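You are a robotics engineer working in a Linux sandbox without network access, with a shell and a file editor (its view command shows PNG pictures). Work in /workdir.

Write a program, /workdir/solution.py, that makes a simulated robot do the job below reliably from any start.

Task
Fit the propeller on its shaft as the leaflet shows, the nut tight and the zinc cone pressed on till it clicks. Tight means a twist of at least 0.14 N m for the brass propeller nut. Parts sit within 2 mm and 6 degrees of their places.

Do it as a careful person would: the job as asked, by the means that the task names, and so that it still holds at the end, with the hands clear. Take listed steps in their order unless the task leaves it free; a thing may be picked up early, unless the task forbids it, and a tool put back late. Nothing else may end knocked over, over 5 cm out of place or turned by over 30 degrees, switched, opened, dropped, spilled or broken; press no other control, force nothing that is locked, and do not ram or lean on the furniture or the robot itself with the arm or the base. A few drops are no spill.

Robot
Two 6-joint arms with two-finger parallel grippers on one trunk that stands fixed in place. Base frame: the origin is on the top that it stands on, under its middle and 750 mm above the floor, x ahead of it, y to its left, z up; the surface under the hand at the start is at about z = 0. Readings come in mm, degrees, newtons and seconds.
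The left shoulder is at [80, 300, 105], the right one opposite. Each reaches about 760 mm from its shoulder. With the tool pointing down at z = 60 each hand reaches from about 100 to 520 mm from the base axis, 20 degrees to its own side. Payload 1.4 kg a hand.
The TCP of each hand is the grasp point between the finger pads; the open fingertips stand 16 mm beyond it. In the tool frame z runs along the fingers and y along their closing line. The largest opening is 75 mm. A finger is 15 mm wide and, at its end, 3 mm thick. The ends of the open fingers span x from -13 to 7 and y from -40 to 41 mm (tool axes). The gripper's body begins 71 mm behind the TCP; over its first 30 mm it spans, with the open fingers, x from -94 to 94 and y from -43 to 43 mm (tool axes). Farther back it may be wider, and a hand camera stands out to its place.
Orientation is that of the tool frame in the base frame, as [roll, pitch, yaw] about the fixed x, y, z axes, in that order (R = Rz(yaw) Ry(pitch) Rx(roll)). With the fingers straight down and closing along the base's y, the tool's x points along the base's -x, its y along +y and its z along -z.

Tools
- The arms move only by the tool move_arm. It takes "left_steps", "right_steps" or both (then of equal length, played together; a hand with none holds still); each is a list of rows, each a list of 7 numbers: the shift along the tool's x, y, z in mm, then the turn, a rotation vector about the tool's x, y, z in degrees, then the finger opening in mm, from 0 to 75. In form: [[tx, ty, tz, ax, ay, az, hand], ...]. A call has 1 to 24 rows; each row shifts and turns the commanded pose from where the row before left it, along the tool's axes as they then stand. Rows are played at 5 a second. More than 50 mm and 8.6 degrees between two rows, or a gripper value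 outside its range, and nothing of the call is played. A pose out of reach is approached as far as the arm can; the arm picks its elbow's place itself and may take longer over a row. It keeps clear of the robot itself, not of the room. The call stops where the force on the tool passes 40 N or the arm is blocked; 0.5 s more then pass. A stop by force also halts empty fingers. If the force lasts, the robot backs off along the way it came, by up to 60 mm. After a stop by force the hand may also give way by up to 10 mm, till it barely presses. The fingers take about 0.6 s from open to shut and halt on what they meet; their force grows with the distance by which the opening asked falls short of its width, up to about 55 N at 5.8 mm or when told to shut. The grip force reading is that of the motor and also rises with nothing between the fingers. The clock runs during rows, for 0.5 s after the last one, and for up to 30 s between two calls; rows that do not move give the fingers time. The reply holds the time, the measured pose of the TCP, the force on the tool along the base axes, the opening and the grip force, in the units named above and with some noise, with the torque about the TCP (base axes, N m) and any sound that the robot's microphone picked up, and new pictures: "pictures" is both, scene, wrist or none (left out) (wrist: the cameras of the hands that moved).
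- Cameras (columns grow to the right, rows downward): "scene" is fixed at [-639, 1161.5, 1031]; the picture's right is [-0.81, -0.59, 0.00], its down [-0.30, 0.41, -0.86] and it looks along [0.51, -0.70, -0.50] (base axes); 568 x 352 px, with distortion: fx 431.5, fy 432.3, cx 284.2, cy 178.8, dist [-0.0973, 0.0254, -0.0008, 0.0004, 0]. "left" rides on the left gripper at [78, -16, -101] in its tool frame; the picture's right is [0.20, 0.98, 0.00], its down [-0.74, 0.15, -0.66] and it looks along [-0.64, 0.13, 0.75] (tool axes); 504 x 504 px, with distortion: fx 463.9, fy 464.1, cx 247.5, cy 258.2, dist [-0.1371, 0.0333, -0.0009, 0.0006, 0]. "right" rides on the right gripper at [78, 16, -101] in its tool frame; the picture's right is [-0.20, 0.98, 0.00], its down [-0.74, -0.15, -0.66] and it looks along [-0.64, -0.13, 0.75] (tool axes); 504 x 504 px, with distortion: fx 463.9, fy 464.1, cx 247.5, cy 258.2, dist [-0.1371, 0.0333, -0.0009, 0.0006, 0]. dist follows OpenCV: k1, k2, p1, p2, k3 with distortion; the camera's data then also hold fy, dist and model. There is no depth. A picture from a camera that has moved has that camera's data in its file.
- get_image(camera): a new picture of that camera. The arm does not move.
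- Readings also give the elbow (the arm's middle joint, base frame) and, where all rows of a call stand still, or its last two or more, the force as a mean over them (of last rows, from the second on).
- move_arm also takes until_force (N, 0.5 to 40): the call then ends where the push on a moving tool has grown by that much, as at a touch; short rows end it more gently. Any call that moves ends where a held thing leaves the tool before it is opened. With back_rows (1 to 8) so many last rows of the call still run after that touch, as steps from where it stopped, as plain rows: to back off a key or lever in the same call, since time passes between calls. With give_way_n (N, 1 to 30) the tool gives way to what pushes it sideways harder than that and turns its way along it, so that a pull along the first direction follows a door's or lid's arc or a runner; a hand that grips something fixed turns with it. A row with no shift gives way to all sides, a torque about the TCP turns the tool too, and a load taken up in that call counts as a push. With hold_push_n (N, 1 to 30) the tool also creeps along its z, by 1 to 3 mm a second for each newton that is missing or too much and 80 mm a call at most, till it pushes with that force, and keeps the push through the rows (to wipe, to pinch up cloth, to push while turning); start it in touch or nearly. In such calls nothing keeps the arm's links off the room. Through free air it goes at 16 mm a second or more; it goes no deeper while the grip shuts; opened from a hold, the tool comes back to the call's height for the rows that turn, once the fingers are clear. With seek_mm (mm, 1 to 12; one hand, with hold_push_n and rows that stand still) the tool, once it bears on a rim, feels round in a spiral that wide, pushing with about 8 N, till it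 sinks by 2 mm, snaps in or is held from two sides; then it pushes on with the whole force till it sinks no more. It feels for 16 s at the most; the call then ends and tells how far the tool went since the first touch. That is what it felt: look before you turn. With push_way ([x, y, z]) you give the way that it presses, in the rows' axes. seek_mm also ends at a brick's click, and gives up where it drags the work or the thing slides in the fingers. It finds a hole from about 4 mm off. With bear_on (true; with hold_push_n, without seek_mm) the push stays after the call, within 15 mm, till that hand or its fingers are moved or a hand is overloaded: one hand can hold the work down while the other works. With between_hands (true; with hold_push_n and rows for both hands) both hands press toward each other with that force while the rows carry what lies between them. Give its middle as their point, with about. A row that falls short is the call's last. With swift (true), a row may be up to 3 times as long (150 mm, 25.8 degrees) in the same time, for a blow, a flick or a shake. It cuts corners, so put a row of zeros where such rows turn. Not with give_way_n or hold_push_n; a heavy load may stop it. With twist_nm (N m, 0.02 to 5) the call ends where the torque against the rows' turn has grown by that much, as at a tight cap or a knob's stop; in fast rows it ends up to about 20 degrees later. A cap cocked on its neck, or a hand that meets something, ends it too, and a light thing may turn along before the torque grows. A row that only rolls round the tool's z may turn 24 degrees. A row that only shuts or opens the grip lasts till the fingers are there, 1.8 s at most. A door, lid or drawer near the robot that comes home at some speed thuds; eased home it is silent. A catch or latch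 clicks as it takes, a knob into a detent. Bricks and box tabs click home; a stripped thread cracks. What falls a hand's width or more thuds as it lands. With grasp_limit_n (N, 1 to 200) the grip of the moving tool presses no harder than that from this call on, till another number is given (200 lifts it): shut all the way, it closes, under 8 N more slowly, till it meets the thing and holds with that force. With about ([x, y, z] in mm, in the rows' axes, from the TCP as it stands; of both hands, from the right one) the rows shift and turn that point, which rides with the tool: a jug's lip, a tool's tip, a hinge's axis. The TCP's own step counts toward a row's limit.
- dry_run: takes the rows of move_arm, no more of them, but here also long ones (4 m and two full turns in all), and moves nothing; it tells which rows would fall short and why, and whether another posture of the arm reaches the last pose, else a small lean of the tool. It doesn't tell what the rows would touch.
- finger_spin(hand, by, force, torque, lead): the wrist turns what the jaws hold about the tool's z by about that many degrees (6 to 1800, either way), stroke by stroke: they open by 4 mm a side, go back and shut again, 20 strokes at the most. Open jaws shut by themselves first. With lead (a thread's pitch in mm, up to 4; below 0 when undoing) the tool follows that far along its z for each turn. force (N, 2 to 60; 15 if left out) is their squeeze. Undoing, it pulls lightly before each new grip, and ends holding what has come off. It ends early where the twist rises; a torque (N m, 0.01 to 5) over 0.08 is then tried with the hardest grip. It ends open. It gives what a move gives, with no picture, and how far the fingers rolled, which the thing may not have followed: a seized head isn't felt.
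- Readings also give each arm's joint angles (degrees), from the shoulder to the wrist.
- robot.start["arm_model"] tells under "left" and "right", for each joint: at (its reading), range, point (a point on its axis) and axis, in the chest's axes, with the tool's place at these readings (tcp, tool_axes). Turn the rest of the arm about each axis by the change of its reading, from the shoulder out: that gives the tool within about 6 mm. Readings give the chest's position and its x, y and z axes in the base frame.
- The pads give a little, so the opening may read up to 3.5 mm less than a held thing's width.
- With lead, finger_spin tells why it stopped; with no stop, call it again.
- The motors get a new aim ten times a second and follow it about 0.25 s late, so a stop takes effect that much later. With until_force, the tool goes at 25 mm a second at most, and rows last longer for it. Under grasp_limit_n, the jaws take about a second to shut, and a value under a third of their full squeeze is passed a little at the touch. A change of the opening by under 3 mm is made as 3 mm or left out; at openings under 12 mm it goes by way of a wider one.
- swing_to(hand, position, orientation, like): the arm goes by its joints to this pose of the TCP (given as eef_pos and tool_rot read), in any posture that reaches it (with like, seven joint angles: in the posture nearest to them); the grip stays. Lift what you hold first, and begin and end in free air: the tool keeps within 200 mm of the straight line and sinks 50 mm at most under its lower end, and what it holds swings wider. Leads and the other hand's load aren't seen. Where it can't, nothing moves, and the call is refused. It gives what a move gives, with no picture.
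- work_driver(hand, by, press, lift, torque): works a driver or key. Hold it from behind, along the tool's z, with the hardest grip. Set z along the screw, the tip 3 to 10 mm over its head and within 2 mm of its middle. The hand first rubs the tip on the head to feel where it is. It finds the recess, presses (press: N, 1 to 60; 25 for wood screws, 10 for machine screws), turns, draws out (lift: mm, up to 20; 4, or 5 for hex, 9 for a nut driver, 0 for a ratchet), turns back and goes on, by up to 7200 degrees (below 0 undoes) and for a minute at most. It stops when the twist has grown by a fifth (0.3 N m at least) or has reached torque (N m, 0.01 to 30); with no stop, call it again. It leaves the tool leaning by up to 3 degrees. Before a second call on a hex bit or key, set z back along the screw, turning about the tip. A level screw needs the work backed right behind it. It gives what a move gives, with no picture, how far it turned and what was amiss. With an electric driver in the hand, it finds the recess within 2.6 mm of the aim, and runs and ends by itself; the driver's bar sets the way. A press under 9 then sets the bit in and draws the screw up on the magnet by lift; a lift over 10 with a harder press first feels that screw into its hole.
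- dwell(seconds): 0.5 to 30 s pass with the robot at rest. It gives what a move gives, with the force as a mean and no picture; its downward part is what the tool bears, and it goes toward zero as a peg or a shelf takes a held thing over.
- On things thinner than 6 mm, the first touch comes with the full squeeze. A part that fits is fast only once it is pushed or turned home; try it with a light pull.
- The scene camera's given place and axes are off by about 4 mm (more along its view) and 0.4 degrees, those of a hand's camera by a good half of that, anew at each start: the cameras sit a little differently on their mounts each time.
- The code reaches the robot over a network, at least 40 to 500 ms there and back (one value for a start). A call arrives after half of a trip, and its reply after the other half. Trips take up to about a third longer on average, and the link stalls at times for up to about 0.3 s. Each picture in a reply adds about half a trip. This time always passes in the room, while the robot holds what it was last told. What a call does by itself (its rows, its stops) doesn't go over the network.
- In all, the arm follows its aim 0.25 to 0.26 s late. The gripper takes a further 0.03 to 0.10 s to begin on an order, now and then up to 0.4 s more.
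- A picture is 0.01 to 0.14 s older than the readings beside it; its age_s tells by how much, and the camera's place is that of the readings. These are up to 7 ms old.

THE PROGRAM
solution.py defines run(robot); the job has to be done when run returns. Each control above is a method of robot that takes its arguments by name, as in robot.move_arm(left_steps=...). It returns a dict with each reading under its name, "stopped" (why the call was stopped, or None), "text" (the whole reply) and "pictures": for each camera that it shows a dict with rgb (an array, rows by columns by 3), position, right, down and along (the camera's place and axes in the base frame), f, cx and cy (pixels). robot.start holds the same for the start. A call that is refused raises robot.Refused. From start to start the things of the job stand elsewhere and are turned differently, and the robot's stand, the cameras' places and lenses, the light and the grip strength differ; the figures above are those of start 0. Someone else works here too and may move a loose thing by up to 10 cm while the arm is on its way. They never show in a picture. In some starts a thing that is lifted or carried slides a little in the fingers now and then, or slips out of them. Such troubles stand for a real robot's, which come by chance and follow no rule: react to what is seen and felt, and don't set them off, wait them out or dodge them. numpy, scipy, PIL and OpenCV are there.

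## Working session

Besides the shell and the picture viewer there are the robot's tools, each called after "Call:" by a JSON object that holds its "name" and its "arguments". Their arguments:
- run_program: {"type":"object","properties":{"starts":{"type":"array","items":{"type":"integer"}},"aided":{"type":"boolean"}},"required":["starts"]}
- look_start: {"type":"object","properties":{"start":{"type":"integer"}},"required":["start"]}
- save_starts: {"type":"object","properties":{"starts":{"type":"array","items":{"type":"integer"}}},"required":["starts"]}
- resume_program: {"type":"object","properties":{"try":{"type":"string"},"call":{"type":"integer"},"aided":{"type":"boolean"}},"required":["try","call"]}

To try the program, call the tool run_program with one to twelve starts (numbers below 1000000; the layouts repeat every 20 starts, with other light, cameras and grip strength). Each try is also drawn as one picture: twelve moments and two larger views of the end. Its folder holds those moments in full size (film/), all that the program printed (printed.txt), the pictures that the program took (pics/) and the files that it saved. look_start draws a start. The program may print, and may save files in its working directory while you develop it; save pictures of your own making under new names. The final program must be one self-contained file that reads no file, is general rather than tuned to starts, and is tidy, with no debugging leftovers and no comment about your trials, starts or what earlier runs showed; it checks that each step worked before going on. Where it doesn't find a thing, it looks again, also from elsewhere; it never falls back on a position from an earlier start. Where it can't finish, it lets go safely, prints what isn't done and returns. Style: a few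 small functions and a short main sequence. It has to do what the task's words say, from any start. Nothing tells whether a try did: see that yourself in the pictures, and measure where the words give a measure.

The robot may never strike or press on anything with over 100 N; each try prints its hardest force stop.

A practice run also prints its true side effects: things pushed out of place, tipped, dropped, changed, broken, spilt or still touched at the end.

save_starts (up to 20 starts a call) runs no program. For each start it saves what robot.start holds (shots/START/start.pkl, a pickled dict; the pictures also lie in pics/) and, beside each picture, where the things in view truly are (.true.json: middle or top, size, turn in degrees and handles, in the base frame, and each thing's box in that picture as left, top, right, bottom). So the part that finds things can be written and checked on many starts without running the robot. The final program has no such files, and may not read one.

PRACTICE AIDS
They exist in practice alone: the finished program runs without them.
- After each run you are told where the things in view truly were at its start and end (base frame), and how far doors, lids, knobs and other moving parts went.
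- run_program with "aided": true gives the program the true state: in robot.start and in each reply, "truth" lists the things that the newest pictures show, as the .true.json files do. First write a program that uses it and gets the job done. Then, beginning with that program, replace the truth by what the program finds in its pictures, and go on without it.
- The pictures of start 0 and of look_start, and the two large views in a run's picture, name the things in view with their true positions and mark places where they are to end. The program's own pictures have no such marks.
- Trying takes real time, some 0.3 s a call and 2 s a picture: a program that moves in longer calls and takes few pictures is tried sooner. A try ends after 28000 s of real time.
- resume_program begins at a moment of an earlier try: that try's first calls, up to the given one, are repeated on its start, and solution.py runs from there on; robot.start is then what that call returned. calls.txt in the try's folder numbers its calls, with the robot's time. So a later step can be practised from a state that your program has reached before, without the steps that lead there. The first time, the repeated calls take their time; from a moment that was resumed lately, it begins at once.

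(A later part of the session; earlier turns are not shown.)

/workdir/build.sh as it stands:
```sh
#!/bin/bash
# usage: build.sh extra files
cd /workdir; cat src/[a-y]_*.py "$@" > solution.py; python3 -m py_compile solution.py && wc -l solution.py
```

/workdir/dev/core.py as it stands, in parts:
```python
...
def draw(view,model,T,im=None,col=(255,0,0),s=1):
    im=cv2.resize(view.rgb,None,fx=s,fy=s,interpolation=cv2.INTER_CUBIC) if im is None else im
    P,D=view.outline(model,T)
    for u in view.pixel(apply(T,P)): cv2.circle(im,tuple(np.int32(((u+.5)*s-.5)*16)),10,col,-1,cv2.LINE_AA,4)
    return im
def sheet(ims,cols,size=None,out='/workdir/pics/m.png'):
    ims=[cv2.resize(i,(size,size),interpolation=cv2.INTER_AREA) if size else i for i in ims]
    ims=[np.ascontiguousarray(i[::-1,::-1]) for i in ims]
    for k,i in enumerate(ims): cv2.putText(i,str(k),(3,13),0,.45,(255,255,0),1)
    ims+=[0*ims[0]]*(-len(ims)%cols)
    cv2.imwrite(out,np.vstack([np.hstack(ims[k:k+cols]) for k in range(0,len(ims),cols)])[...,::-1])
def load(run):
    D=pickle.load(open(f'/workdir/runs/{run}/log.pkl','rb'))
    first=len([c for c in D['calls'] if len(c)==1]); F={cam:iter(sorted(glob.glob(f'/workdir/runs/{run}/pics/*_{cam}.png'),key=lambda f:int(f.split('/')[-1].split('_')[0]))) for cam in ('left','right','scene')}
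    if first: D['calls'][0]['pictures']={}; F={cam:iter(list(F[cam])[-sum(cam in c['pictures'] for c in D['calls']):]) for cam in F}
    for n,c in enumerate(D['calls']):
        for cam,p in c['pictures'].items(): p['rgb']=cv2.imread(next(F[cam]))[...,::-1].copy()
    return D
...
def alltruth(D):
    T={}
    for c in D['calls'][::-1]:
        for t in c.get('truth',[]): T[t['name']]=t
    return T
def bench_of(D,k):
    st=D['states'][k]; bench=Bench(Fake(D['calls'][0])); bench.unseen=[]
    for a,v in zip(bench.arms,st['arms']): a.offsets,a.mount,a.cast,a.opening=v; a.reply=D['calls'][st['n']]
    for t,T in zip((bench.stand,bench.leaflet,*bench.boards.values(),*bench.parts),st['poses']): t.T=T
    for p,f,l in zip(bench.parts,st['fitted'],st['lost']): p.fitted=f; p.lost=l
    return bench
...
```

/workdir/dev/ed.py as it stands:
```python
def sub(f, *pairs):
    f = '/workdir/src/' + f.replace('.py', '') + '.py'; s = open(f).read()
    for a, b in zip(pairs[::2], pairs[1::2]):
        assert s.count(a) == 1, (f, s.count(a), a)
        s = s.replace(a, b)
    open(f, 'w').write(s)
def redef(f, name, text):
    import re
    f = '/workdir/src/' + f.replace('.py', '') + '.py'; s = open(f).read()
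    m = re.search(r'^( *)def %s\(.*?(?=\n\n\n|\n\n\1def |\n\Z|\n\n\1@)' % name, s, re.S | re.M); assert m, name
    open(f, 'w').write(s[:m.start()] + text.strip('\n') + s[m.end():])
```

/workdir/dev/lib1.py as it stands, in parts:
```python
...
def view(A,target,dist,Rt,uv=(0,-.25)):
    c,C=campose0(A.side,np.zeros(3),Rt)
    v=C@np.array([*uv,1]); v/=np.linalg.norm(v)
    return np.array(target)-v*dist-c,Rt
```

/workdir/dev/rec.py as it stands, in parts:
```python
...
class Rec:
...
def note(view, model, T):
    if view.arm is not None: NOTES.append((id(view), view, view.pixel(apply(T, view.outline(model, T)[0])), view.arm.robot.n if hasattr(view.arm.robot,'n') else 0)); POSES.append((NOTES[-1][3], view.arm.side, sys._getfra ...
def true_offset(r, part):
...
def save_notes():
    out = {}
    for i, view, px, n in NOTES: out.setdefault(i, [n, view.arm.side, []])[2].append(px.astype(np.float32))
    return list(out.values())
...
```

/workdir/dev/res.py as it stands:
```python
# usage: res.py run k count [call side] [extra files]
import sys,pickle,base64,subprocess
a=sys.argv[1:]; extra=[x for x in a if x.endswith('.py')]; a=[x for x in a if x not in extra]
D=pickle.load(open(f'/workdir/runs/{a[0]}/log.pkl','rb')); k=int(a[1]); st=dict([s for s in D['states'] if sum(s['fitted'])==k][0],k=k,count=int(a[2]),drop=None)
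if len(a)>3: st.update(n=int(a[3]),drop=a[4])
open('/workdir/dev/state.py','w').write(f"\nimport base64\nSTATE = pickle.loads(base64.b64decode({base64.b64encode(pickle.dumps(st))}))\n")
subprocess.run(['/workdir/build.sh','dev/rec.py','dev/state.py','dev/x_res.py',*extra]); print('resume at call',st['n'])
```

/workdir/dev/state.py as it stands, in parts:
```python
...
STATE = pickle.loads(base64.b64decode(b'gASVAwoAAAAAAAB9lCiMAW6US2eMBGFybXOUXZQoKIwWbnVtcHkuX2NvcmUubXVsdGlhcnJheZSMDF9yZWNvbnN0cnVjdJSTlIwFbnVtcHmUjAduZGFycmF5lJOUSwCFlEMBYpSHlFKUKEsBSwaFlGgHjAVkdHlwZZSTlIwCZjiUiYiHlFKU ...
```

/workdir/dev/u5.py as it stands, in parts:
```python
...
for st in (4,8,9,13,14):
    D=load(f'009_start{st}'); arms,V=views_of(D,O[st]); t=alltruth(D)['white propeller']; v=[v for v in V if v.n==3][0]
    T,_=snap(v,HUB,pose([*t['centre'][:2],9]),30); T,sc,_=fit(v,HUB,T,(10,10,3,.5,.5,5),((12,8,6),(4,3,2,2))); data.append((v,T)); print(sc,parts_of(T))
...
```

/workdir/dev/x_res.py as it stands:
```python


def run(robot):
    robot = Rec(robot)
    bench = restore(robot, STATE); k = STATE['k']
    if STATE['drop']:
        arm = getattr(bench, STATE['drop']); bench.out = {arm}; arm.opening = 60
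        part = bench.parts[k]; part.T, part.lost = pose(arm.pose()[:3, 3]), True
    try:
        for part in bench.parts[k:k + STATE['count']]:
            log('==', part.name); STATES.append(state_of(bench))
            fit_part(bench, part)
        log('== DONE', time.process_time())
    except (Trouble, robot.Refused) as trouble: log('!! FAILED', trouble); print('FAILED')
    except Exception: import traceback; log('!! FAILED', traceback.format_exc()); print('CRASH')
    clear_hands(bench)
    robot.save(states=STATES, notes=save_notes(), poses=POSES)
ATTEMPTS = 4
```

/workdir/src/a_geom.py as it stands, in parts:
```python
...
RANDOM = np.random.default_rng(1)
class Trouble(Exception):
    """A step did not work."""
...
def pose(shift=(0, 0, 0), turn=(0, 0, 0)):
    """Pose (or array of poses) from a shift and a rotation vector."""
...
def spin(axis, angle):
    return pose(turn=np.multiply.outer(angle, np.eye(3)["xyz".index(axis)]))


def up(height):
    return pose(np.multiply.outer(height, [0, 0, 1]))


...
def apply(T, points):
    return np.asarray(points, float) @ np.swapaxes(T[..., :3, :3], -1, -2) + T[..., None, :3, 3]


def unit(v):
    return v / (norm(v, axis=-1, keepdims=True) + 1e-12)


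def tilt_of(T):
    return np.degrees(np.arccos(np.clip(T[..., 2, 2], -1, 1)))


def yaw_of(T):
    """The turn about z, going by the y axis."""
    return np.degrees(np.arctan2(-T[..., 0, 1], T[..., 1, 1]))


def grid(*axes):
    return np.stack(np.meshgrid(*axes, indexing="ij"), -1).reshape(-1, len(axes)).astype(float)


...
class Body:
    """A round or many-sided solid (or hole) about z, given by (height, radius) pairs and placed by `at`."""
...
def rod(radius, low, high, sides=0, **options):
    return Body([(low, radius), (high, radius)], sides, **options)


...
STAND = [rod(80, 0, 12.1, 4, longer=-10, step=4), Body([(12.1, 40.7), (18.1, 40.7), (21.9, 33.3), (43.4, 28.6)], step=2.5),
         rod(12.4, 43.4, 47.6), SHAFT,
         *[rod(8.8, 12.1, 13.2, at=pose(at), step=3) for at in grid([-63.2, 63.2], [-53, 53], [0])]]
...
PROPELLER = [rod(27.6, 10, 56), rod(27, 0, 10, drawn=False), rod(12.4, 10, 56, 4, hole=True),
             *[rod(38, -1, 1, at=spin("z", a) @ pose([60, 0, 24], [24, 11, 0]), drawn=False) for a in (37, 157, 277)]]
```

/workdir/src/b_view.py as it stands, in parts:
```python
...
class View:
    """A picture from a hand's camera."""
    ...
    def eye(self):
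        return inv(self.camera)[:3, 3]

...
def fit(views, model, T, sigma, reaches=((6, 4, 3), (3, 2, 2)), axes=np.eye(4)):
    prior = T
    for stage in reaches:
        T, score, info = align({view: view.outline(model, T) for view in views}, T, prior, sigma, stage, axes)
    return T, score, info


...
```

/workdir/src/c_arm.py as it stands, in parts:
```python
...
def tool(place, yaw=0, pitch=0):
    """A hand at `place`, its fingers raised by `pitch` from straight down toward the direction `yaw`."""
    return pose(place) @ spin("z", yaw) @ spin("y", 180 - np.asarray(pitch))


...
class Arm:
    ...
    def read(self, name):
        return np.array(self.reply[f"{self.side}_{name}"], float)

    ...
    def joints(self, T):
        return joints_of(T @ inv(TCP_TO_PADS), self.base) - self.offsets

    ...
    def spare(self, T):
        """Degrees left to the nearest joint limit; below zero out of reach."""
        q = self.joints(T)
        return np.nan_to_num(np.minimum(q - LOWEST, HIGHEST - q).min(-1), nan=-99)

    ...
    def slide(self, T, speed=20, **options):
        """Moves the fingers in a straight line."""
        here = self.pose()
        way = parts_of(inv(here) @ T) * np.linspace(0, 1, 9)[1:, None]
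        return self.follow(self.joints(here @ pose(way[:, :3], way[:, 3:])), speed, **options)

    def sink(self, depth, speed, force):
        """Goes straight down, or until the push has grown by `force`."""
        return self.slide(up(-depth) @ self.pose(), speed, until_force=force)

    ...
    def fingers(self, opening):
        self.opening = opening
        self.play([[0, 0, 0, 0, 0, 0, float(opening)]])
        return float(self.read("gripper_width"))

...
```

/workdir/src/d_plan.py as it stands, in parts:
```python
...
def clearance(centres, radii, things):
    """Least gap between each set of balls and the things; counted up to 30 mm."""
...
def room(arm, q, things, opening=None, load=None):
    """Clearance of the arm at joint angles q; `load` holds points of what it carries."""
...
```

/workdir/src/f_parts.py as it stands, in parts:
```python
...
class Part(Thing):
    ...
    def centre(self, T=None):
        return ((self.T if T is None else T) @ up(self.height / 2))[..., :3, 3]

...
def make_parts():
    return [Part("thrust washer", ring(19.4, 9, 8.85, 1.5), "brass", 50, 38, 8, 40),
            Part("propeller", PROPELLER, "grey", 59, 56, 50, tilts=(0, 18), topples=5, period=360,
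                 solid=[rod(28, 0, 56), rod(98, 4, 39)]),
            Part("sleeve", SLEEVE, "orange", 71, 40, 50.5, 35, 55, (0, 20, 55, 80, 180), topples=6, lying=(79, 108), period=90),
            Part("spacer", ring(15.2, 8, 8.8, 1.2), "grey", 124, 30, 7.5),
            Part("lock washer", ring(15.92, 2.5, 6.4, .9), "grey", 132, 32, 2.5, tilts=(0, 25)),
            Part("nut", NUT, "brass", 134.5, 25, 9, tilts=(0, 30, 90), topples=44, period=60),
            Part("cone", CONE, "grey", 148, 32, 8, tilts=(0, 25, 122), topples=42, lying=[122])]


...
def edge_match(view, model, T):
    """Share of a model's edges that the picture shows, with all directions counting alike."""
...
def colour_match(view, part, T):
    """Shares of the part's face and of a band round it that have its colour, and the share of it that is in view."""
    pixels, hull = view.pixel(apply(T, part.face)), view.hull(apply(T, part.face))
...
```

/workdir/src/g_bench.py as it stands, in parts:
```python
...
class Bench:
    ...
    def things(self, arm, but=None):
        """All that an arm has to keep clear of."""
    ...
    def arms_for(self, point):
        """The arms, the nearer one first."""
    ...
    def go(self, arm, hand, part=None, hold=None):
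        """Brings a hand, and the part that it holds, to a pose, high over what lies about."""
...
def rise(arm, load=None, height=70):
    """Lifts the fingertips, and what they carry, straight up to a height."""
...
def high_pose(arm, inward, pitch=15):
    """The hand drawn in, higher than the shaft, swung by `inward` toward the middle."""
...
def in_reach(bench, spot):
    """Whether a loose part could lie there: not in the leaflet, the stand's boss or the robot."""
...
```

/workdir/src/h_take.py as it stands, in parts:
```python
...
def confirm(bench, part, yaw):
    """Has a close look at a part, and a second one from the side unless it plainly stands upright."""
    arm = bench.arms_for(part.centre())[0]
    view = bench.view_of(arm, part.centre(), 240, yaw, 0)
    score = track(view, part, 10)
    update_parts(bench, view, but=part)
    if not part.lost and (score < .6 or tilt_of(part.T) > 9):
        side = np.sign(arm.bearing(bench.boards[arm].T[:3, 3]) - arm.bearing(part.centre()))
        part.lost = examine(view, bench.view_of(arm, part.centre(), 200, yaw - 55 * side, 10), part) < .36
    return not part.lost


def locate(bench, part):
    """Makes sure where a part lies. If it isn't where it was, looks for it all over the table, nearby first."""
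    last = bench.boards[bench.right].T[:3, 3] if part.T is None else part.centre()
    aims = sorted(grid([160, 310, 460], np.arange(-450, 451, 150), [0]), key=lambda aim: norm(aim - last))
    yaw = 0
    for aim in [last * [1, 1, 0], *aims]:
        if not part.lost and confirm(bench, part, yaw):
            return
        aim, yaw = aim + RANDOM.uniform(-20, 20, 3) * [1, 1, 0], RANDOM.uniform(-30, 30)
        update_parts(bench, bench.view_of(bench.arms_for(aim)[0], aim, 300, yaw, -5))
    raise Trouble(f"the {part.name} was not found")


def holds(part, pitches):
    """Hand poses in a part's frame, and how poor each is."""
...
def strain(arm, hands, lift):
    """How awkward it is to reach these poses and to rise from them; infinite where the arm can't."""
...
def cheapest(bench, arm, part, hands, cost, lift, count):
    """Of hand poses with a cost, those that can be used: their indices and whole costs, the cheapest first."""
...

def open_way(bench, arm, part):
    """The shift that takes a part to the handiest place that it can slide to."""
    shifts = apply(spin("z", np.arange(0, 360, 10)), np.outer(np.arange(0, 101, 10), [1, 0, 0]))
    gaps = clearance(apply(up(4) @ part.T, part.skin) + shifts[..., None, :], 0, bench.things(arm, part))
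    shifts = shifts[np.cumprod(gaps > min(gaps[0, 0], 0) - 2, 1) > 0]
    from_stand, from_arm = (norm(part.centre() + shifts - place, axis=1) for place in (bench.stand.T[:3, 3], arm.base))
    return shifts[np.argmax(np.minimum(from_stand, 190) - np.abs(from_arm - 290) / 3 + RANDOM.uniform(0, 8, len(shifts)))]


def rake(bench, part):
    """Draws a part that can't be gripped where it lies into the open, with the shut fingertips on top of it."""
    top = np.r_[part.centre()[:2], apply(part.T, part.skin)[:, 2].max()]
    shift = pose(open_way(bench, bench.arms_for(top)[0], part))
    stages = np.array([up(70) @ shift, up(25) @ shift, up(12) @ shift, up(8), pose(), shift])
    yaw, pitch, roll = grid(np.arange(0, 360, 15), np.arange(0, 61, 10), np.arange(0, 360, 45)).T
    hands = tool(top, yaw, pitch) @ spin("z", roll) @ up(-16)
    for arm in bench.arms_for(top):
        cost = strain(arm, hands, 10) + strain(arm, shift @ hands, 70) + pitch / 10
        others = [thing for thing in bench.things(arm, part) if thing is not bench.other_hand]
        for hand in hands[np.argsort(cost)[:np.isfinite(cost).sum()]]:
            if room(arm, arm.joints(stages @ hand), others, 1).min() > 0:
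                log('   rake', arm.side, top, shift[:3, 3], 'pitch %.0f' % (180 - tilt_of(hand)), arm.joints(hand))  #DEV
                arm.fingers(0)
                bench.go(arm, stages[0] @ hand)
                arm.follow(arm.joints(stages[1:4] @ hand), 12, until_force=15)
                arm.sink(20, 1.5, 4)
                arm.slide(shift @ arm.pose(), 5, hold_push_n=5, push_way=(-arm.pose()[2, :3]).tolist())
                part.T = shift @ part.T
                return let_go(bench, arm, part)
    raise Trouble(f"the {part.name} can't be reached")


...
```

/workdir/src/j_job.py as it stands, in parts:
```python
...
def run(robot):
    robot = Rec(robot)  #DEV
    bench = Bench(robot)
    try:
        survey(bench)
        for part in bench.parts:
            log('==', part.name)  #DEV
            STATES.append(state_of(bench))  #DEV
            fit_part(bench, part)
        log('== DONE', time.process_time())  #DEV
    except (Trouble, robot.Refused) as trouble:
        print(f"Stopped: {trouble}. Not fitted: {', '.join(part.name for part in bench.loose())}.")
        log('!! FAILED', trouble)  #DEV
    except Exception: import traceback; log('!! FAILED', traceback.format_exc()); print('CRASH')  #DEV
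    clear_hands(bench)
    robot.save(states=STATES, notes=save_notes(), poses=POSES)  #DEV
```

```bash
cd /workdir; ls runs/032_start10; tail -5 runs/032_start10/printed.txt; tail -3 runs/032_start10/calls.txt; tail -7 runs/032_start10/log.txt | cut -c1-200; for r in 3 5 8; do echo == $r; tac runs/032_start$r/log.txt | sed '/DROP/q' | tac | grep -v '^  #\|cost inf' | grep -v 'track \(cone\|lock\|sleeve\)' | cut -c1-150 | head -22; done
```

```text
calls.txt
film
film.png
log.txt
pics
printed.txt
solution.py
thrust washer: test drop
propeller: test drop
sleeve: test drop
spacer: test drop
lock washer: test drop
273 486.7 s move_arm
274 489.4 s move_arm
275 490.2 s move_arm
   track lock washer [ 268.2 -156.2   12.3] tilt 24 score 0.63
   track cone [ 205.  -226.6   23.4] tilt 1 score 0.75
  #274 t489.4 r n9 d[  5.7 -81.8  42.2  -4.2  -7.1 -60.3] w75 {} -> [268.9, -219.1, 104.9] F [-0.9, -0.8, -0.3] M [-0.02, 0.0, 0.0] w 74.9 g 0.0  
  #275 t490.2 r n1 d[0. 0. 0. 0. 0. 0.] w75 {'pictures': 'wrist'} -> [268.8, -219.1, 104.9] F [-0.8, 0.6, 0.2] M [-0.03, 0.0, -0.02] w 74.9 g 0.2  
   examine lock washer [ 273.1 -158.     7.4] tilt 24 score 0.63 [(0.63, 24), (0.63, 24), (0.63, 24)] true [([280.0, -149.0, 8.0], 24)]
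   plan lock washer seat_for 0 cost inf 
   plan lock washer seat_for 0 cost inf 
== 3
   DROP spacer 5 [311.5  23.6 200.6]
!! TROUBLE test drop
   shaft [-0.5 -0.3 -0.6] score 0.46
   on shaft spacer [-0.  -0.1  0.4  0.9  0.1 -0.2] score 0.15 true [ 48. -55.  15.] tilt 0 yaw -143.0
   shaft [-0.5 -0.3 -0.6] score 0.46
   on shaft spacer [-0.  -0.1  0.3  0.7 -0.2 29.7] score 0.16 true [ 48. -55.  15.] tilt 0 yaw -143.0
   track nut [ 405.5 -371.2    8.8] tilt 23 score 0.01
   found spacer [275.7 -53.1  14.1] tilt 27 score 0.40
   track spacer [260.5 -49.6  11.6] tilt 27 score 0.12
   found spacer [288.2 -46.6  13.6] tilt 28 score 0.40
   track spacer [302.1 -45.9  27.3] tilt 28 score 0.09
   found spacer [362.7 -30.7  16.5] tilt 1 score 0.45
   examine spacer [358.8 -30.8  14.8] tilt 3 score 0.54 [(0.53, 3), (0.53, 3), (0.53, 3)] true [([353.0, -19.0, 19.0], 0)]
!! TROUBLE the spacer can't be reached
   found nut [ 390.3 -371.4    9. ] tilt 22 score 0.66
   found cone [ 332.5 -238.4   21.2] tilt 2 score 0.54
   track nut [ 391.  -372.3    7.3] tilt 22 score 0.72
   examine nut [ 392.1 -370.5    8.4] tilt 22 score 0.71 [(0.71, 22), (0.71, 22), (0.71, 22)] true [([402.0, -355.0, 11.0], 22)]
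   track nut [ 393.7 -371.9    8.1] tilt 22 score 0.70
   track spacer [358.1 -30.2  15.8] tilt 2 score 0.61
!! TROUBLE the spacer can't be reached
   track spacer [360.3 -31.5  16.7] tilt 1 score 0.54
== 5
   DROP spacer 5 [223.8  50.6 196.7]
!! TROUBLE test drop
   shaft [-0.5 -0.1 -1.2] score 0.51
   on shaft spacer [ 0.1 -0.2  0.2  0.4 -0.8  0.9] score 0.20 true [-19. -56.  15.] tilt 180 yaw 8.0
   shaft [-0.5 -0.1 -1.2] score 0.51
   on shaft spacer [-0.  -0.1  0.1 -0.2 -0.7 30. ] score 0.20 true [-19. -56.  15.] tilt 180 yaw 8.0
   track nut [ 360.1 -299.9   15.5] tilt 11 score 0.25
   found spacer [207.2 -25.1  12.4] tilt 27 score 0.34
   track spacer [199.1  -7.5  16.1] tilt 24 score 0.24
   found spacer [ 206.2 -167.9    8.5] tilt 30 score 0.33
   track spacer [ 207.2 -165.4    3.4] tilt 34 score 0.32
   found spacer [ 206.7 -211.4   19.6] tilt 85 score 0.34
   examine spacer [ 210.8 -198.5   18.6] tilt 92 score 0.32 [(0.32, 88), (0.3, 87), (0.29, 88)] true [([192.0, -4.0, 19.0], 180)]
   found nut [ 357.  -298.9   14.9] tilt 1 score 0.75
   track nut [ 355.4 -297.1   13.6] tilt 1 score 0.81
   track nut [ 356.1 -299.7   12.9] tilt 1 score 0.78
   track nut [ 354.5 -301.1   13.6] tilt 0 score 0.81
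!! TROUBLE the spacer was not found
   found spacer [ 207.  -208.8   16. ] tilt 97 score 0.33
   found spacer [ 206.1 -179.5   16.6] tilt 97 score 0.33
   track spacer [ 211.1 -196.7   10.3] tilt 102 score 0.35
   found spacer [ 500.3 -161.9   15.5] tilt 82 score 0.35
== 8
   DROP nut 7 [325.9  40.7 198.4]
!! TROUBLE test drop
   shaft [-1.6  0.2 -0.5] score 0.48
   on shaft nut [-0.  -0.1 11.6  0.3 -0.   1.9] score 0.00 true [145.  58.   0.] tilt 0 yaw 66.0
   shaft [-1.6  0.2 -0.5] score 0.48
   on shaft nut [-0.   0.4 -3.1 -0.4 -0.2  1.2] score 0.00 true [145.  58.   0.] tilt 0 yaw 66.0
   found nut [442.7 108.7  16. ] tilt 3 score 0.42
   found cone [471.  106.9  18. ] tilt 2 score 0.34
   found cone [457.6 215.2  30.9] tilt 19 score 0.38
   track nut [471.7 105.2   5.6] tilt 0 score 0.76
!! TROUBLE the nut can't be reached
   track nut [472.3 105.3   4.7] tilt 0 score 0.75
   track nut [472.8 102.7   3.8] tilt 1 score 0.70
   track nut [474.3 100.    2.7] tilt 0 score 0.78
   found cone [ 464.  -141.8   20.2] tilt 26 score 0.49
   examine cone [ 463.5 -140.9   17.1] tilt 27 score 0.50 [(0.5, 27), (0.5, 27), (0.5, 27)] true [([456.0, -136.0, 21.0], 26)]
   track nut [472.  105.    4.3] tilt 0 score 0.80
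!! TROUBLE the nut can't be reached
   track nut [473.7 106.8   5. ] tilt 0 score 0.80
!! TROUBLE the nut can't be reached
   track nut [471.6 104.6   4.8] tilt 0 score 0.79
!! TROUBLE the nut can't be reached
```

```bash
cd /workdir && free -m; cat /sys/fs/cgroup/memory.max /sys/fs/cgroup/memory.peak /sys/fs/cgroup/memory.events 2>/dev/null; dmesg 2>/dev/null | tail -3; df -h /workdir | tail -1; grep -h '== DONE' runs/032*/log.txt runs/026*/log.txt; ls -la --time-style=full-iso runs/032_start*/log.txt | cut -c30-; grep -c pictures runs/032_start*/log.txt
```

```text
               total        used        free      shared  buff/cache   available
Mem:            3984         308        3719          13         160        3676
Swap:              0           0           0
/dev/vda        252G  3.8G   78G   5% /
== DONE 109.700996455
== DONE 167.665524436
== DONE 42.79877074
== DONE 46.540168334
== DONE 44.066633161
== DONE 47.270457488
== DONE 42.026533351
02 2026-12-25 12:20:33.541464077 +0000 runs/032_start1/log.txt
69 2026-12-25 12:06:25.545442633 +0000 runs/032_start10/log.txt
10 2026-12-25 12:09:56.106249310 +0000 runs/032_start3/log.txt
46 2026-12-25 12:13:38.241453575 +0000 runs/032_start5/log.txt
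50 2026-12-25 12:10:57.007050760 +0000 runs/032_start8/log.txt
58 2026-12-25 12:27:27.835471772 +0000 runs/032_start9/log.txt
runs/032_start1/log.txt:147
runs/032_start10/log.txt:88
runs/032_start3/log.txt:92
runs/032_start5/log.txt:157
runs/032_start8/log.txt:112
runs/032_start9/log.txt:242
```

```bash
cd /workdir && cat > /tmp/e.py <<'E'
exec(open('/workdir/dev/ed.py').read())
redef('h_take', 'open_way', '''def open_ways(bench, arm, part):
    """Shifts by which a part can slide, those to the handiest places first."""
    shifts = apply(spin("z", np.arange(0, 360, 15)), np.outer(np.arange(0, 101, 10), [1, 0, 0]))
    gaps = clearance(apply(up(4) @ part.T, part.skin) + shifts[..., None, :], 0, bench.things(arm, part))
    shifts = shifts[:, 3::2][np.cumprod(gaps > min(gaps[0, 0], 0) - 2, 1)[:, 3::2] > 0]
    from_stand, from_arm = (norm(part.centre() + shifts - place, axis=1) for place in (bench.stand.T[:3, 3], arm.base))
    merit = np.minimum(from_stand, 190) - np.abs(from_arm - 290) / 3 + RANDOM.uniform(0, 8, len(shifts))
    return pose(shifts[np.argsort(-merit)])


def plan_rake(bench, part):
    """An arm, its hand's pose with the shut fingertips on top of the part, and the shift to draw the part by."""
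    top = np.r_[part.centre()[:2], apply(part.T, part.skin)[:, 2].max()]
    yaw, pitch, roll = grid(np.arange(0, 360, 15), np.arange(0, 61, 7.5), np.arange(0, 360, 30)).T
    for arm in bench.arms_for(top):
        others = [thing for thing in bench.things(arm, part) if thing is not bench.other_hand]
        hands = tool(top, yaw, pitch) @ spin("z", roll) @ up(-16)
        cost = strain(arm, hands, 10) + pitch / 10
        hands = hands[np.argsort(cost)[:np.isfinite(cost).sum()]]
        hands = hands[room(arm, arm.joints(hands), others, 1) > -1][:60]
        for shift in open_ways(bench, arm, part) if len(hands) else []:
            usable = hands
            for stage in shift, up(60) @ shift, up(4) @ pose(shift[:3, 3] / 2):
                usable = usable[arm.spare(stage @ usable) > 2]
                usable = usable[room(arm, arm.joints(stage @ usable), others, 1) > -1]
            if len(usable):
                return arm, usable[0], shift
    raise Trouble(f"the {part.name} can't be reached")
''')
redef('h_take', 'rake', '''def rake(bench, part):
    """Draws a part that can't be gripped where it lies into the open."""
    arm, hand, shift = plan_rake(bench, part)
    log('   rake', arm.side, part.centre(), shift[:3, 3], 'pitch %.0f' % (180 - tilt_of(hand)), arm.joints(hand))  #DEV
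    arm.fingers(0)
    bench.go(arm, up(60) @ shift @ hand)
    arm.slide(up(10) @ shift @ hand)
    arm.slide(up(5) @ hand, 10, until_force=12)
    arm.sink(20, 1.5, 4)
    arm.slide(shift @ arm.pose(), 5, hold_push_n=5, push_way=(-arm.pose()[2, :3]).tolist())
    part.T = shift @ part.T
    rise(arm)
''')
sub('h_take', '''    aims = sorted(grid([160, 310, 460], np.arange(-450, 451, 150), [0]), key=lambda aim: norm(aim - last))
''', '''    by_stand = apply(bench.stand.T @ spin("z", np.arange(0, 360, 72)), [[65, 0, 15]])[:, 0]
    aims = sorted([*by_stand, *grid([160, 310, 460], np.arange(-450, 451, 150), [0])], key=lambda aim: norm(aim - last))
''', 'part) < .36', 'part) < .43')
s=open('/workdir/dev/rec.py').read()
s=s.replace('NOTES.append((id(view), view, view.pixel','NOTES.append((view.__dict__.setdefault("uid", len(NOTES)), view.arm.side, view.pixel').replace('[n, view.arm.side, []]','[n, view, []]')
open('/workdir/dev/rec.py','w').write(s)
sub('j_job', "log('== DONE', time.process_time())", "import resource; log('== DONE', time.process_time(), resource.getrusage(0).ru_maxrss // 1024, 'MB')")
E
python3 /tmp/e.py; cat > dev/reach.py <<'E'
# map of where a fallen part can be gripped (g), raked (r) or neither (.)
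exec(open('/workdir/dev/core.py').read())
log=lambda *a:None
D=load(sys.argv[1]); k=int(sys.argv[2]); b=bench_of(D,k); part=b.parts[k]; print(b.stand.T[:3,3],yaw_of(b.stand.T))
for a in b.arms: a.pose=lambda a=a:high_pose(a,-20)
for r in map(float,sys.argv[3].split(',')):
    out=''
    for ang in range(0,360,30):
        p=b.stand.T[:3,3]+[r*np.cos(np.radians(ang)),r*np.sin(np.radians(ang)),0]
        z=min(z for z in (0,9.2,13.5,30) if z==30 or clearance(p+[[0,0,z+1.5]],0,[b.stand,*b.supports])>0)
        part.T=pose(p+[0,0,z]); c='.'
        if not in_reach(b,p): out+='x'; continue
        for arm in b.arms:
            w,cost=holds(part,np.arange(-45,46,5))
            if cheapest(b,arm,part,part.T@w,cost,70,900): c='g'; break
        else:
            try: plan_rake(b,part); c='r'
            except Trouble: pass
        out+=c
    print(r,out,flush=True)
E
time python3 dev/reach.py 032_start3 3 58,66,75,90,110,135,160 ; python3 dev/reach.py 032_start5 3 58,66,75,90,110
```

```text
[315.42  26.13   0.  ] -166.91117147261062
58.0 .....r......
66.0 .....r.rr...
75.0 ..r..r.rr...
90.0 ..rrrrrrrrrr
110.0 .rggggggggg.
135.0 .gggggggggg.
160.0 .ggggggggggr
[222.61  50.34   0.  ] 109.75251413124612
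58.0 ............
66.0 .r..........
75.0 ..rr.r..rrrr
90.0 rrrr.r..rrrr
110.0 rgggrg..gggg
real	1m23.266s
user	2m35.668s
sys	0m6.706s
```

```bash
cd /workdir && cat > /tmp/t.py <<'E'
exec(open('/workdir/dev/core.py').read())
log=lambda *a:None
D=load('032_start3'); b=bench_of(D,3); p=b.parts[1]
print([ (t['size'],t['centre'],t['yaw']) for t in [alltruth(D)['white propeller']]])
ims=[]
n0=D['states'][3]['n']
blades=[rod(38,-1,1,at=bd.at) for bd in PROPELLER[3:]]
for n,c in enumerate(D['calls']):
    if n<n0 or not c['pictures']: continue
    cam=list(c['pictures'])[0]; arm=getattr(b,cam); arm.reply=c; v=View(c['pictures'][cam],arm)
    if colour_match(v,p,p.T)[2]<.75 or (ims and norm(v.eye()-last)<80): continue
    last=v.eye(); T=fit([v],STAND,b.stand.T,(5,5,5,1,1,1))[0]@inv(b.stand.T)@p.T
    T=max([T@spin('z',a) for a in range(0,360,3)],key=lambda U:edge_match(v,blades,U))
    ims.append(draw(v,blades+PROPELLER[:1],T))
    if len(ims)==3: break
sheet(ims,3)
E
python3 /tmp/t.py
```

```text
[([170.0, 175.0, 56.0], [319.0, 266.0, 37.0], -90.0)]
```

View /workdir/pics/m.png

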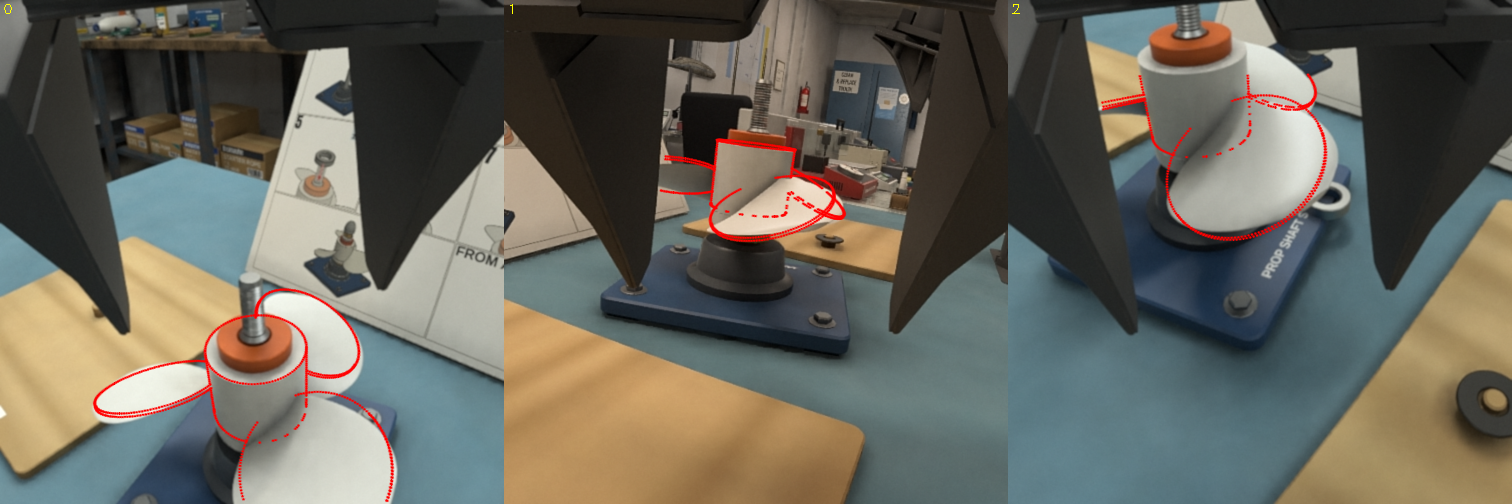

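```bash
cd /workdir && cat > /tmp/e.py <<'E'
exec(open('/workdir/dev/ed.py').read())
sub('f_parts', 'rod(98, 4, 39)]', 'Body([(8, 82), (12, 91), (18, 96), (24, 97), (39, 97)])]')
sub('h_take', '''    top = np.r_[part.centre()[:2], apply(part.T, part.skin)[:, 2].max()]
''', '''    rim = unit(part.centre() - bench.stand.T[:3, 3]) * (part.width / 2 - 4) * (part.height < 15 and tilt_of(part.T) < 60)
    top = np.r_[(part.centre() + rim)[:2], apply(part.T, part.face)[:, 2].max()]
''')
E
python3 /tmp/e.py; time python3 dev/reach.py 032_start3 3 58,66,75,90,110,135 ; python3 dev/reach.py 032_start5 3 58,66,75,90
```

```text
[315.42  26.13   0.  ] -166.91117147261062
58.0 ..rrrrrrrrr.
66.0 ..rrrrrrrrr.
75.0 .rrr.rrrrrrr
90.0 .rrgrrrrrrrr
110.0 .rgggggggggr
135.0 .ggggggggggr
[222.61  50.34   0.  ] 109.75251413124612
58.0 .rrr....rrrr
66.0 rrrrrr..rrrr
75.0 rrrrrr..rrrr
90.0 rrrrrr..rrrr
real	1m11.736s
user	2m13.168s
sys	0m6.249s
```

```bash
cd /workdir && for x in "3 spacer" "5 spacer" "8 nut"; do set -- $x; grep -A3 "DROP $2" runs/032_start$1/log.txt | cut -c1-60 | tail -2; done; python3 - <<'E'
# one build for several resumed tries: the state is chosen by the robot's time
open('/workdir/dev/res.py','w').write('''# usage: res.py run,k,count[,call,side] ... [extra files]
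import sys,pickle,base64,subprocess
extra=[x for x in sys.argv[1:] if x.endswith('.py')]; S={}
for a in [x.split(',') for x in sys.argv[1:] if x not in extra]:
    D=pickle.load(open(f'/workdir/runs/{a[0]}/log.pkl','rb')); k=int(a[1]); st=dict([s for s in D['states'] if sum(s['fitted'])==k][0],k=k,count=int(a[2]),drop=None)
    if len(a)>3: st.update(n=int(a[3]),drop=a[4])
    S[D['calls'][st['n']]['t']]=st; print(a[0],'resume at call',st['n'])
open('/workdir/dev/state.py','w').write(f"\\nimport base64\\nSTARTS = pickle.loads(base64.b64decode({base64.b64encode(pickle.dumps(S))}))\\n")
subprocess.run(['/workdir/build.sh','dev/rec.py','dev/state.py','dev/x_res.py',*extra])
''')
s=open('/workdir/dev/x_res.py').read()
s=s.replace("    robot = Rec(robot)\n","    STATE = STARTS[min(STARTS, key=lambda t: abs(t - robot.start['t']))]\n    robot = Rec(robot)\n")
open('/workdir/dev/x_res.py','w').write(s)
E
```

```text
  #256 t483.7 r n1 d[0. 0. 0. 0. 0. 0.] w46 {} -> [302.4, 42
  #257 t485.1 r n3 d[ 61.    7.6 -55.7  -0.5  10.4  -1.2] w7
  #214 t407.2 r n1 d[0. 0. 0. 0. 0. 0.] w46 {} -> [214.6, 60
  #215 t408.7 r n3 d[ 68.2   6.7 -59.2  -2.4  11.6  -4.5] w7
  #332 t549.0 r n1 d[0. 0. 0. 0. 0. 0.] w41 {} -> [322.5, 42
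  #333 t550.2 r n3 d[ 59.6   6.8 -62.   -1.8  10.1  -2.1] w7
```

```bash
cd /workdir && python3 dev/res.py 032_start3,3,1,256,right 032_start5,3,1,214,right 032_start8,5,1,332,right
```

```text
1590 solution.py
032_start3 resume at call 256
032_start5 resume at call 214
032_start8 resume at call 332
```

Call:
{"name": "resume_program", "arguments": {"try": "032_start3", "call": 256, "aided": true}}

```text
start 3: the program ran to its end; ended at 1306 s after 366 calls; force stops 0; side effects: none; picture: runs/033_start3/film.png
truly, at the start (base frame, mm): propeller shaft stand middle [305.0, 35.0, 80.0], turned 16.0 degrees; brass thrust washer middle [219.0, -136.0, 14.0], turned -154.0 degrees; white propeller middle [319.0, 266.0, 37.0], turned -90.0 degrees; orange drive sleeve middle [496.0, -231.0, 16.0], turned -88.0 degrees; steel spacer middle [364.0, -152.0, 13.0], turned -158.0 degrees; dark lock washer middle [285.0, -155.0, 18.0], turned -90.0 degrees; brass propeller nut middle [402.0, -355.0, 11.0], turned 87.0 degrees; zinc nose cone middle [339.0, -227.0, 25.0], turned 172.0 degrees; propeller board middle [315.0, 275.0, 11.0], turned -90.0 degrees; hardware board middle [315.0, -225.0, 11.0], turned -90.0 degrees; propeller leaflet middle [576.0, 12.0, 133.0], turned -89.0 degrees; used spark plug middle [260.0, -645.0, 45.0], turned -180.0 degrees; used spark plug middle [224.0, -645.0, 45.0], turned -180.0 degrees; spark plug block middle [224.0, -645.0, 15.0], turned -180.0 degrees
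truly, at the end (base frame, mm): propeller shaft stand middle [305.0, 36.0, 80.0], turned 16.0 degrees; brass thrust washer middle [306.0, 36.0, 55.0], turned -116.0 degrees; white propeller middle [295.0, 31.0, 87.0], turned -120.0 degrees; orange drive sleeve middle [305.0, 36.0, 98.0], turned -30.0 degrees; steel spacer middle [361.0, -39.0, 15.0], turned -145.0 degrees; dark lock washer middle [285.0, -172.0, 18.0], turned -93.0 degrees; brass propeller nut middle [395.0, -378.0, 11.0], turned 89.0 degrees; zinc nose cone middle [336.0, -247.0, 25.0], turned 169.0 degrees; hardware board middle [312.0, -244.0, 11.0], turned -93.0 degrees; propeller board middle [315.0, 275.0, 11.0], turned -90.0 degrees; used spark plug middle [224.0, -645.0, 45.0], turned -180.0 degrees; used spark plug middle [260.0, -645.0, 45.0], turned -180.0 degrees; spark plug block middle [224.0, -645.0, 15.0], turned -180.0 degrees
truly, parts that move: plug tester hood turns from 0 (shut) to 100 (open) degrees: -0 at the start, -0 to -0 on the way, -0 at the end
spacer: the spacer was not found
spacer: the spacer was not found
spacer: the spacer was not found
spacer: the spacer was not found
FAILED
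```

Call:
{"name": "resume_program", "arguments": {"try": "032_start5", "call": 214, "aided": true}}

```text
start 5: the program ran to its end; ended at 1247 s after 391 calls; force stops 0; side effects: none; picture: runs/034_start5/film.png
truly, at the start (base frame, mm): propeller shaft stand middle [211.0, 52.0, 80.0], turned -69.0 degrees; brass thrust washer middle [422.0, -108.0, 14.0], turned 165.0 degrees; white propeller middle [330.0, 303.0, 37.0], turned -90.0 degrees; orange drive sleeve middle [351.0, -166.0, 36.0], turned 16.0 degrees; steel spacer middle [226.0, -112.0, 13.0], turned -166.0 degrees; dark lock washer middle [296.0, -118.0, 18.0], turned -90.0 degrees; brass propeller nut middle [358.0, -289.0, 15.0], turned -12.0 degrees; zinc nose cone middle [417.0, -284.0, 25.0], turned 10.0 degrees; propeller board middle [327.0, 312.0, 11.0], turned -90.0 degrees; hardware board middle [326.0, -188.0, 11.0], turned -90.0 degrees; propeller leaflet middle [590.0, 60.0, 133.0], turned -89.0 degrees
truly, at the end (base frame, mm): propeller shaft stand middle [211.0, 52.0, 80.0], turned -69.0 degrees; white propeller middle [201.0, 54.0, 87.0], turned -157.0 degrees; orange drive sleeve middle [211.0, 52.0, 98.0], turned 113.0 degrees; steel spacer middle [191.0, 1.0, 19.0], turned 4.0 degrees; brass propeller nut middle [376.0, -308.0, 15.0], turned -8.0 degrees; zinc nose cone middle [428.0, -300.0, 25.0], turned 14.0 degrees; propeller board middle [326.0, 312.0, 11.0], turned -90.0 degrees; hardware board middle [338.0, -209.0, 11.0], turned -86.0 degrees; used spark plug middle [260.0, -595.0, 45.0], turned -180.0 degrees; spark plug block middle [224.0, -595.0, 15.0], turned -180.0 degrees; spark plug tester test key middle [384.0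, -722.0, 50.0], slid to -0.0 (shut 0.0, open 2.0); plug tester hood middle [468.0, -700.0, 127.0], turned to -0.0 degrees (shut 0.0, open 100.0)
truly, parts that move: plug tester hood turns from 0 (shut) to 100 (open) degrees: -0 at the start, -0 to -0 on the way, -0 at the end; spark plug tester test key slides from 0 (shut) to 2 (open) mm: -0 at the start, -0 to -0 on the way, -0 at the end
spacer: the spacer was not found
spacer: the spacer was not found
spacer: the spacer was not found
spacer: the spacer was not found
FAILED
```

Call:
{"name": "resume_program", "arguments": {"try": "032_start8", "call": 332, "aided": true}}

```text
start 8: the program ran to its end; ended at 607 s after 30 calls; force stops 0; side effects: none; picture: runs/035_start8/film.png
truly, at the start (base frame, mm): propeller shaft stand middle [319.0, 45.0, 80.0], turned -10.0 degrees; brass thrust washer middle [358.0, -126.0, 14.0], turned -143.0 degrees; white propeller middle [319.0, 266.0, 37.0], turned -90.0 degrees; orange drive sleeve middle [482.0, -380.0, 18.0], turned -163.0 degrees; steel spacer middle [331.0, -218.0, 13.0], turned -164.0 degrees; dark lock washer middle [285.0, -155.0, 18.0], turned -90.0 degrees; brass propeller nut middle [208.0, -158.0, 15.0], turned 120.0 degrees; zinc nose cone middle [456.0, -136.0, 21.0], turned -122.0 degrees; propeller board middle [315.0, 275.0, 11.0], turned -90.0 degrees; hardware board middle [315.0, -225.0, 11.0], turned -90.0 degrees; propeller leaflet middle [585.0, 25.0, 133.0], turned -90.0 degrees; used spark plug middle [224.0, -645.0, 45.0], turned -180.0 degrees; spark plug block middle [224.0, -645.0, 15.0], turned -180.0 degrees
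truly, at the end (base frame, mm): propeller shaft stand middle [319.0, 45.0, 80.0], turned -10.0 degrees; white propeller middle [318.0, 34.0, 87.0], turned -59.0 degrees; orange drive sleeve middle [319.0, 45.0, 98.0], turned -59.0 degrees; steel spacer middle [320.0, 45.0, 128.0], turned 158.0 degrees; dark lock washer middle [319.0, 45.0, 133.0], turned -122.0 degrees; brass propeller nut middle [463.0, 90.0, 6.0], turned 60.0 degrees; zinc nose cone middle [456.0, -136.0, 21.0], turned -122.0 degrees; propeller board middle [318.0, 295.0, 11.0], turned -86.0 degrees; hardware board middle [315.0, -225.0, 11.0], turned -90.0 degrees; used spark plug middle [260.0, -645.0, 45.0], turned -180.0 degrees; spark plug block middle [224.0, -645.0, 15.0], turned -180.0 degrees
truly, parts that move: plug tester hood turns from 0 (shut) to 100 (open) degrees: -0 at the start, -0 to -0 on the way, -0 at the end
nut: the nut can't be reached
nut: the nut can't be reached
nut: the nut can't be reached
nut: the nut can't be reached
FAILED
```

```bash
cd /workdir && for r in runs/03[345]_*; do echo $r; grep '   rake\|!!\|==\|examine\|found\|plan.*pitch' $r/log.txt | cut -c1-150 | head -16; done
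```

```text
runs/033_start3
== spacer
   found spacer [282.4 -45.3  13.8] tilt 31 score 0.34
   found spacer [364.7 -26.7  13.1] tilt 2 score 0.50
   rake right [360.  -32.6  16.5] [ -0. -90.   0.] pitch 22 [ 26.7  32.5  90.3  57.6 -21.9  85.4]
   found cone [350.7 -53.   22.4] tilt 28 score 0.36
   found cone [ 332.9 -262.2   22.2] tilt 2 score 0.58
   found cone [ 282.4 -183.4   17.9] tilt 19 score 0.80
   found spacer [360.4 -42.6   8.6] tilt 43 score 0.45
   examine spacer [359.1 -45.6  11.2] tilt 49 score 0.52 [(0.51, 49), (0.51, 48), (0.51, 48)] true [([353.0, -32.0, 13.0], 44)]
   rake right [359.1 -45.6  11.2] [ 63.6 -63.6   0. ] pitch 22 [ 27.1  14.4 115.8  33.1 -16.7 103.6]
   found spacer [363.2 -52.8  11.9] tilt 89 score 0.33
   found lock washer [ 286.7 -180.     7.9] tilt 5 score 0.62
   found spacer [365.1 -60.8   8. ] tilt 87 score 0.38
   found cone [ 331.2 -258.8   22.5] tilt 6 score 0.59
   found spacer [362.4 -55.2  12.4] tilt 87 score 0.40
   found lock washer [ 281.4 -182.9   21.2] tilt 1 score 0.65
runs/034_start5
== spacer
   found lock washer [219.1 -25.6  11.4] tilt 3 score 0.36
   found cone [ 422.8 -323.6   14.9] tilt 5 score 0.43
   found cone [ 410.  -291.4   25.5] tilt 13 score 0.48
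   found lock washer [289.7 311.2  11.9] tilt 31 score 0.38
   found spacer [ 397.  -171.6    9.1] tilt 22 score 0.39
   found spacer [ 499.9 -161.5   20.6] tilt 89 score 0.35
   found spacer [ 299.9 -123.6    9.5] tilt 21 score 0.39
   examine spacer [ 300.4 -123.1   17.4] tilt 5 score 0.36 [(0.35, 27), (0.35, 27), (0.35, 4)] true [([192.0, -4.0, 19.0], 180)]
   found spacer [ 299.7 -124.1   16.8] tilt 29 score 0.37
   found spacer [290.4 236.9  19.4] tilt 89 score 0.41
   found spacer [197.5 -10.6  20.8] tilt 9 score 0.37
   examine spacer [200.4  -6.   16.4] tilt 1 score 0.47 [(0.47, 1), (0.47, 1), (0.46, 1)] true [([192.0, -4.0, 19.0], 180)]
   rake right [200.4  -6.   16.4] [ 23.3 -86.9   0. ] pitch 45 [ 47.  -11.5 154.6  -4.9 -20.9  67.3]
   found lock washer [ 430.5 -127.9    8.2] tilt 5 score 0.42
   found lock washer [ 306.6 -148.8   10.9] tilt 6 score 0.39
runs/035_start8
== nut
   found nut [446.9 108.3  15.6] tilt 2 score 0.58
   rake left [470.7 103.9   5.2] [ 0. 70.  0.] pitch 38 [ -15.4   17.9  124.6    2.9   11.  -106.5]
   found nut [465.   95.7  11.3] tilt 2 score 0.42
   examine nut [471.7  92.8   6.4] tilt 0 score 0.62 [(0.62, 0), (0.62, 0), (0.56, 0)] true [([463.0, 90.0, 6.0], 0)]
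!! TROUBLE the nut can't be reached
!! TROUBLE the nut can't be reached
!! TROUBLE the nut can't be reached
!! TROUBLE the nut can't be reached
!! FAILED the nut could not be fitted
```

```bash
cd /workdir && grep -A7 '   rake' runs/035_start8/log.txt | sed 's/stopped in.*/STOP/; s/ M \[.*\] w / w /' | cut -c1-220; grep -B1 'found spacer \[36' runs/033_start3/log.txt | grep -o '^  #[0-9]*' | tr -d ' #' | tr '\n' ','; python3 dev/see.py 033_start3 $(grep -B2 'found spacer \[36' runs/033_start3/log.txt | grep pictures | grep -o '^  #[0-9]*' | tr -d ' #' | head -8 | tr '\n' ',' | sed 's/,$//') 380
```

```text
   rake left [470.7 103.9   5.2] [ 0. 70.  0.] pitch 38 [ -15.4   17.9  124.6    2.9   11.  -106.5]
  #340 t563.3 l n1 d[0. 0. 0. 0. 0. 0.] w0 {} -> [419.9, 177.6, 125.0] F [-0.3, 0.0, 0.7] w 0.0 g 44.9  
  #341 t567.3 l n16 d[-43.8  -8.5  50.7  29.7 -11.9 -99.5] w0 {} -> [461.6, 178.4, 77.4] F [-0.5, -0.5, 0.2] w 0.0 g 44.2  
  #342 t568.4 l n3 d[-18.6  23.3  39.3   0.5   0.2  -0.2] w0 {} -> [463.1, 180.8, 30.5] F [0.9, -0.2, 1.3] w 0.0 g 44.5  
  #343 t571.7 l n7 d[61.2  8.2 29.7 -0.5 -0.3  0.1] w0 {'until_force': 12} -> [461.6, 113.7, 22.2] F [-1.1, 0.0, 1.4] w 0.0 g 45.0  
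  #344 t574.5 l n14 d[-6.5 10.  16.1  0.   0.   0. ] w0 {'until_force': 4} -> [464.3, 112.6, 10.7] F [0.0, 0.1, 0.2] w 0.0 g 44.8 STOP
  #345 t578.1 l n15 d[-63.7  -5.  -25.    0.4   0.4  -0.2] w0 {'hold_push_n': 5, 'push_way': [-0.3181078378436955, 0.5323375970135416, 0.7844896980255751]} -> [470.7, 173.1, 9.7] F [1.1, -4.3, 5.8] w 0.0 g 44.5  
  #346 t579.6 l n5 d[ 24.9 -38.1 -52.8  -0.   -0.   -0. ] w0 {} -> [466.4, 178.3, 66.4] F [0.8, -1.2, -1.3] w 0.0 g 44.8  
268,337,501,515,586,
```

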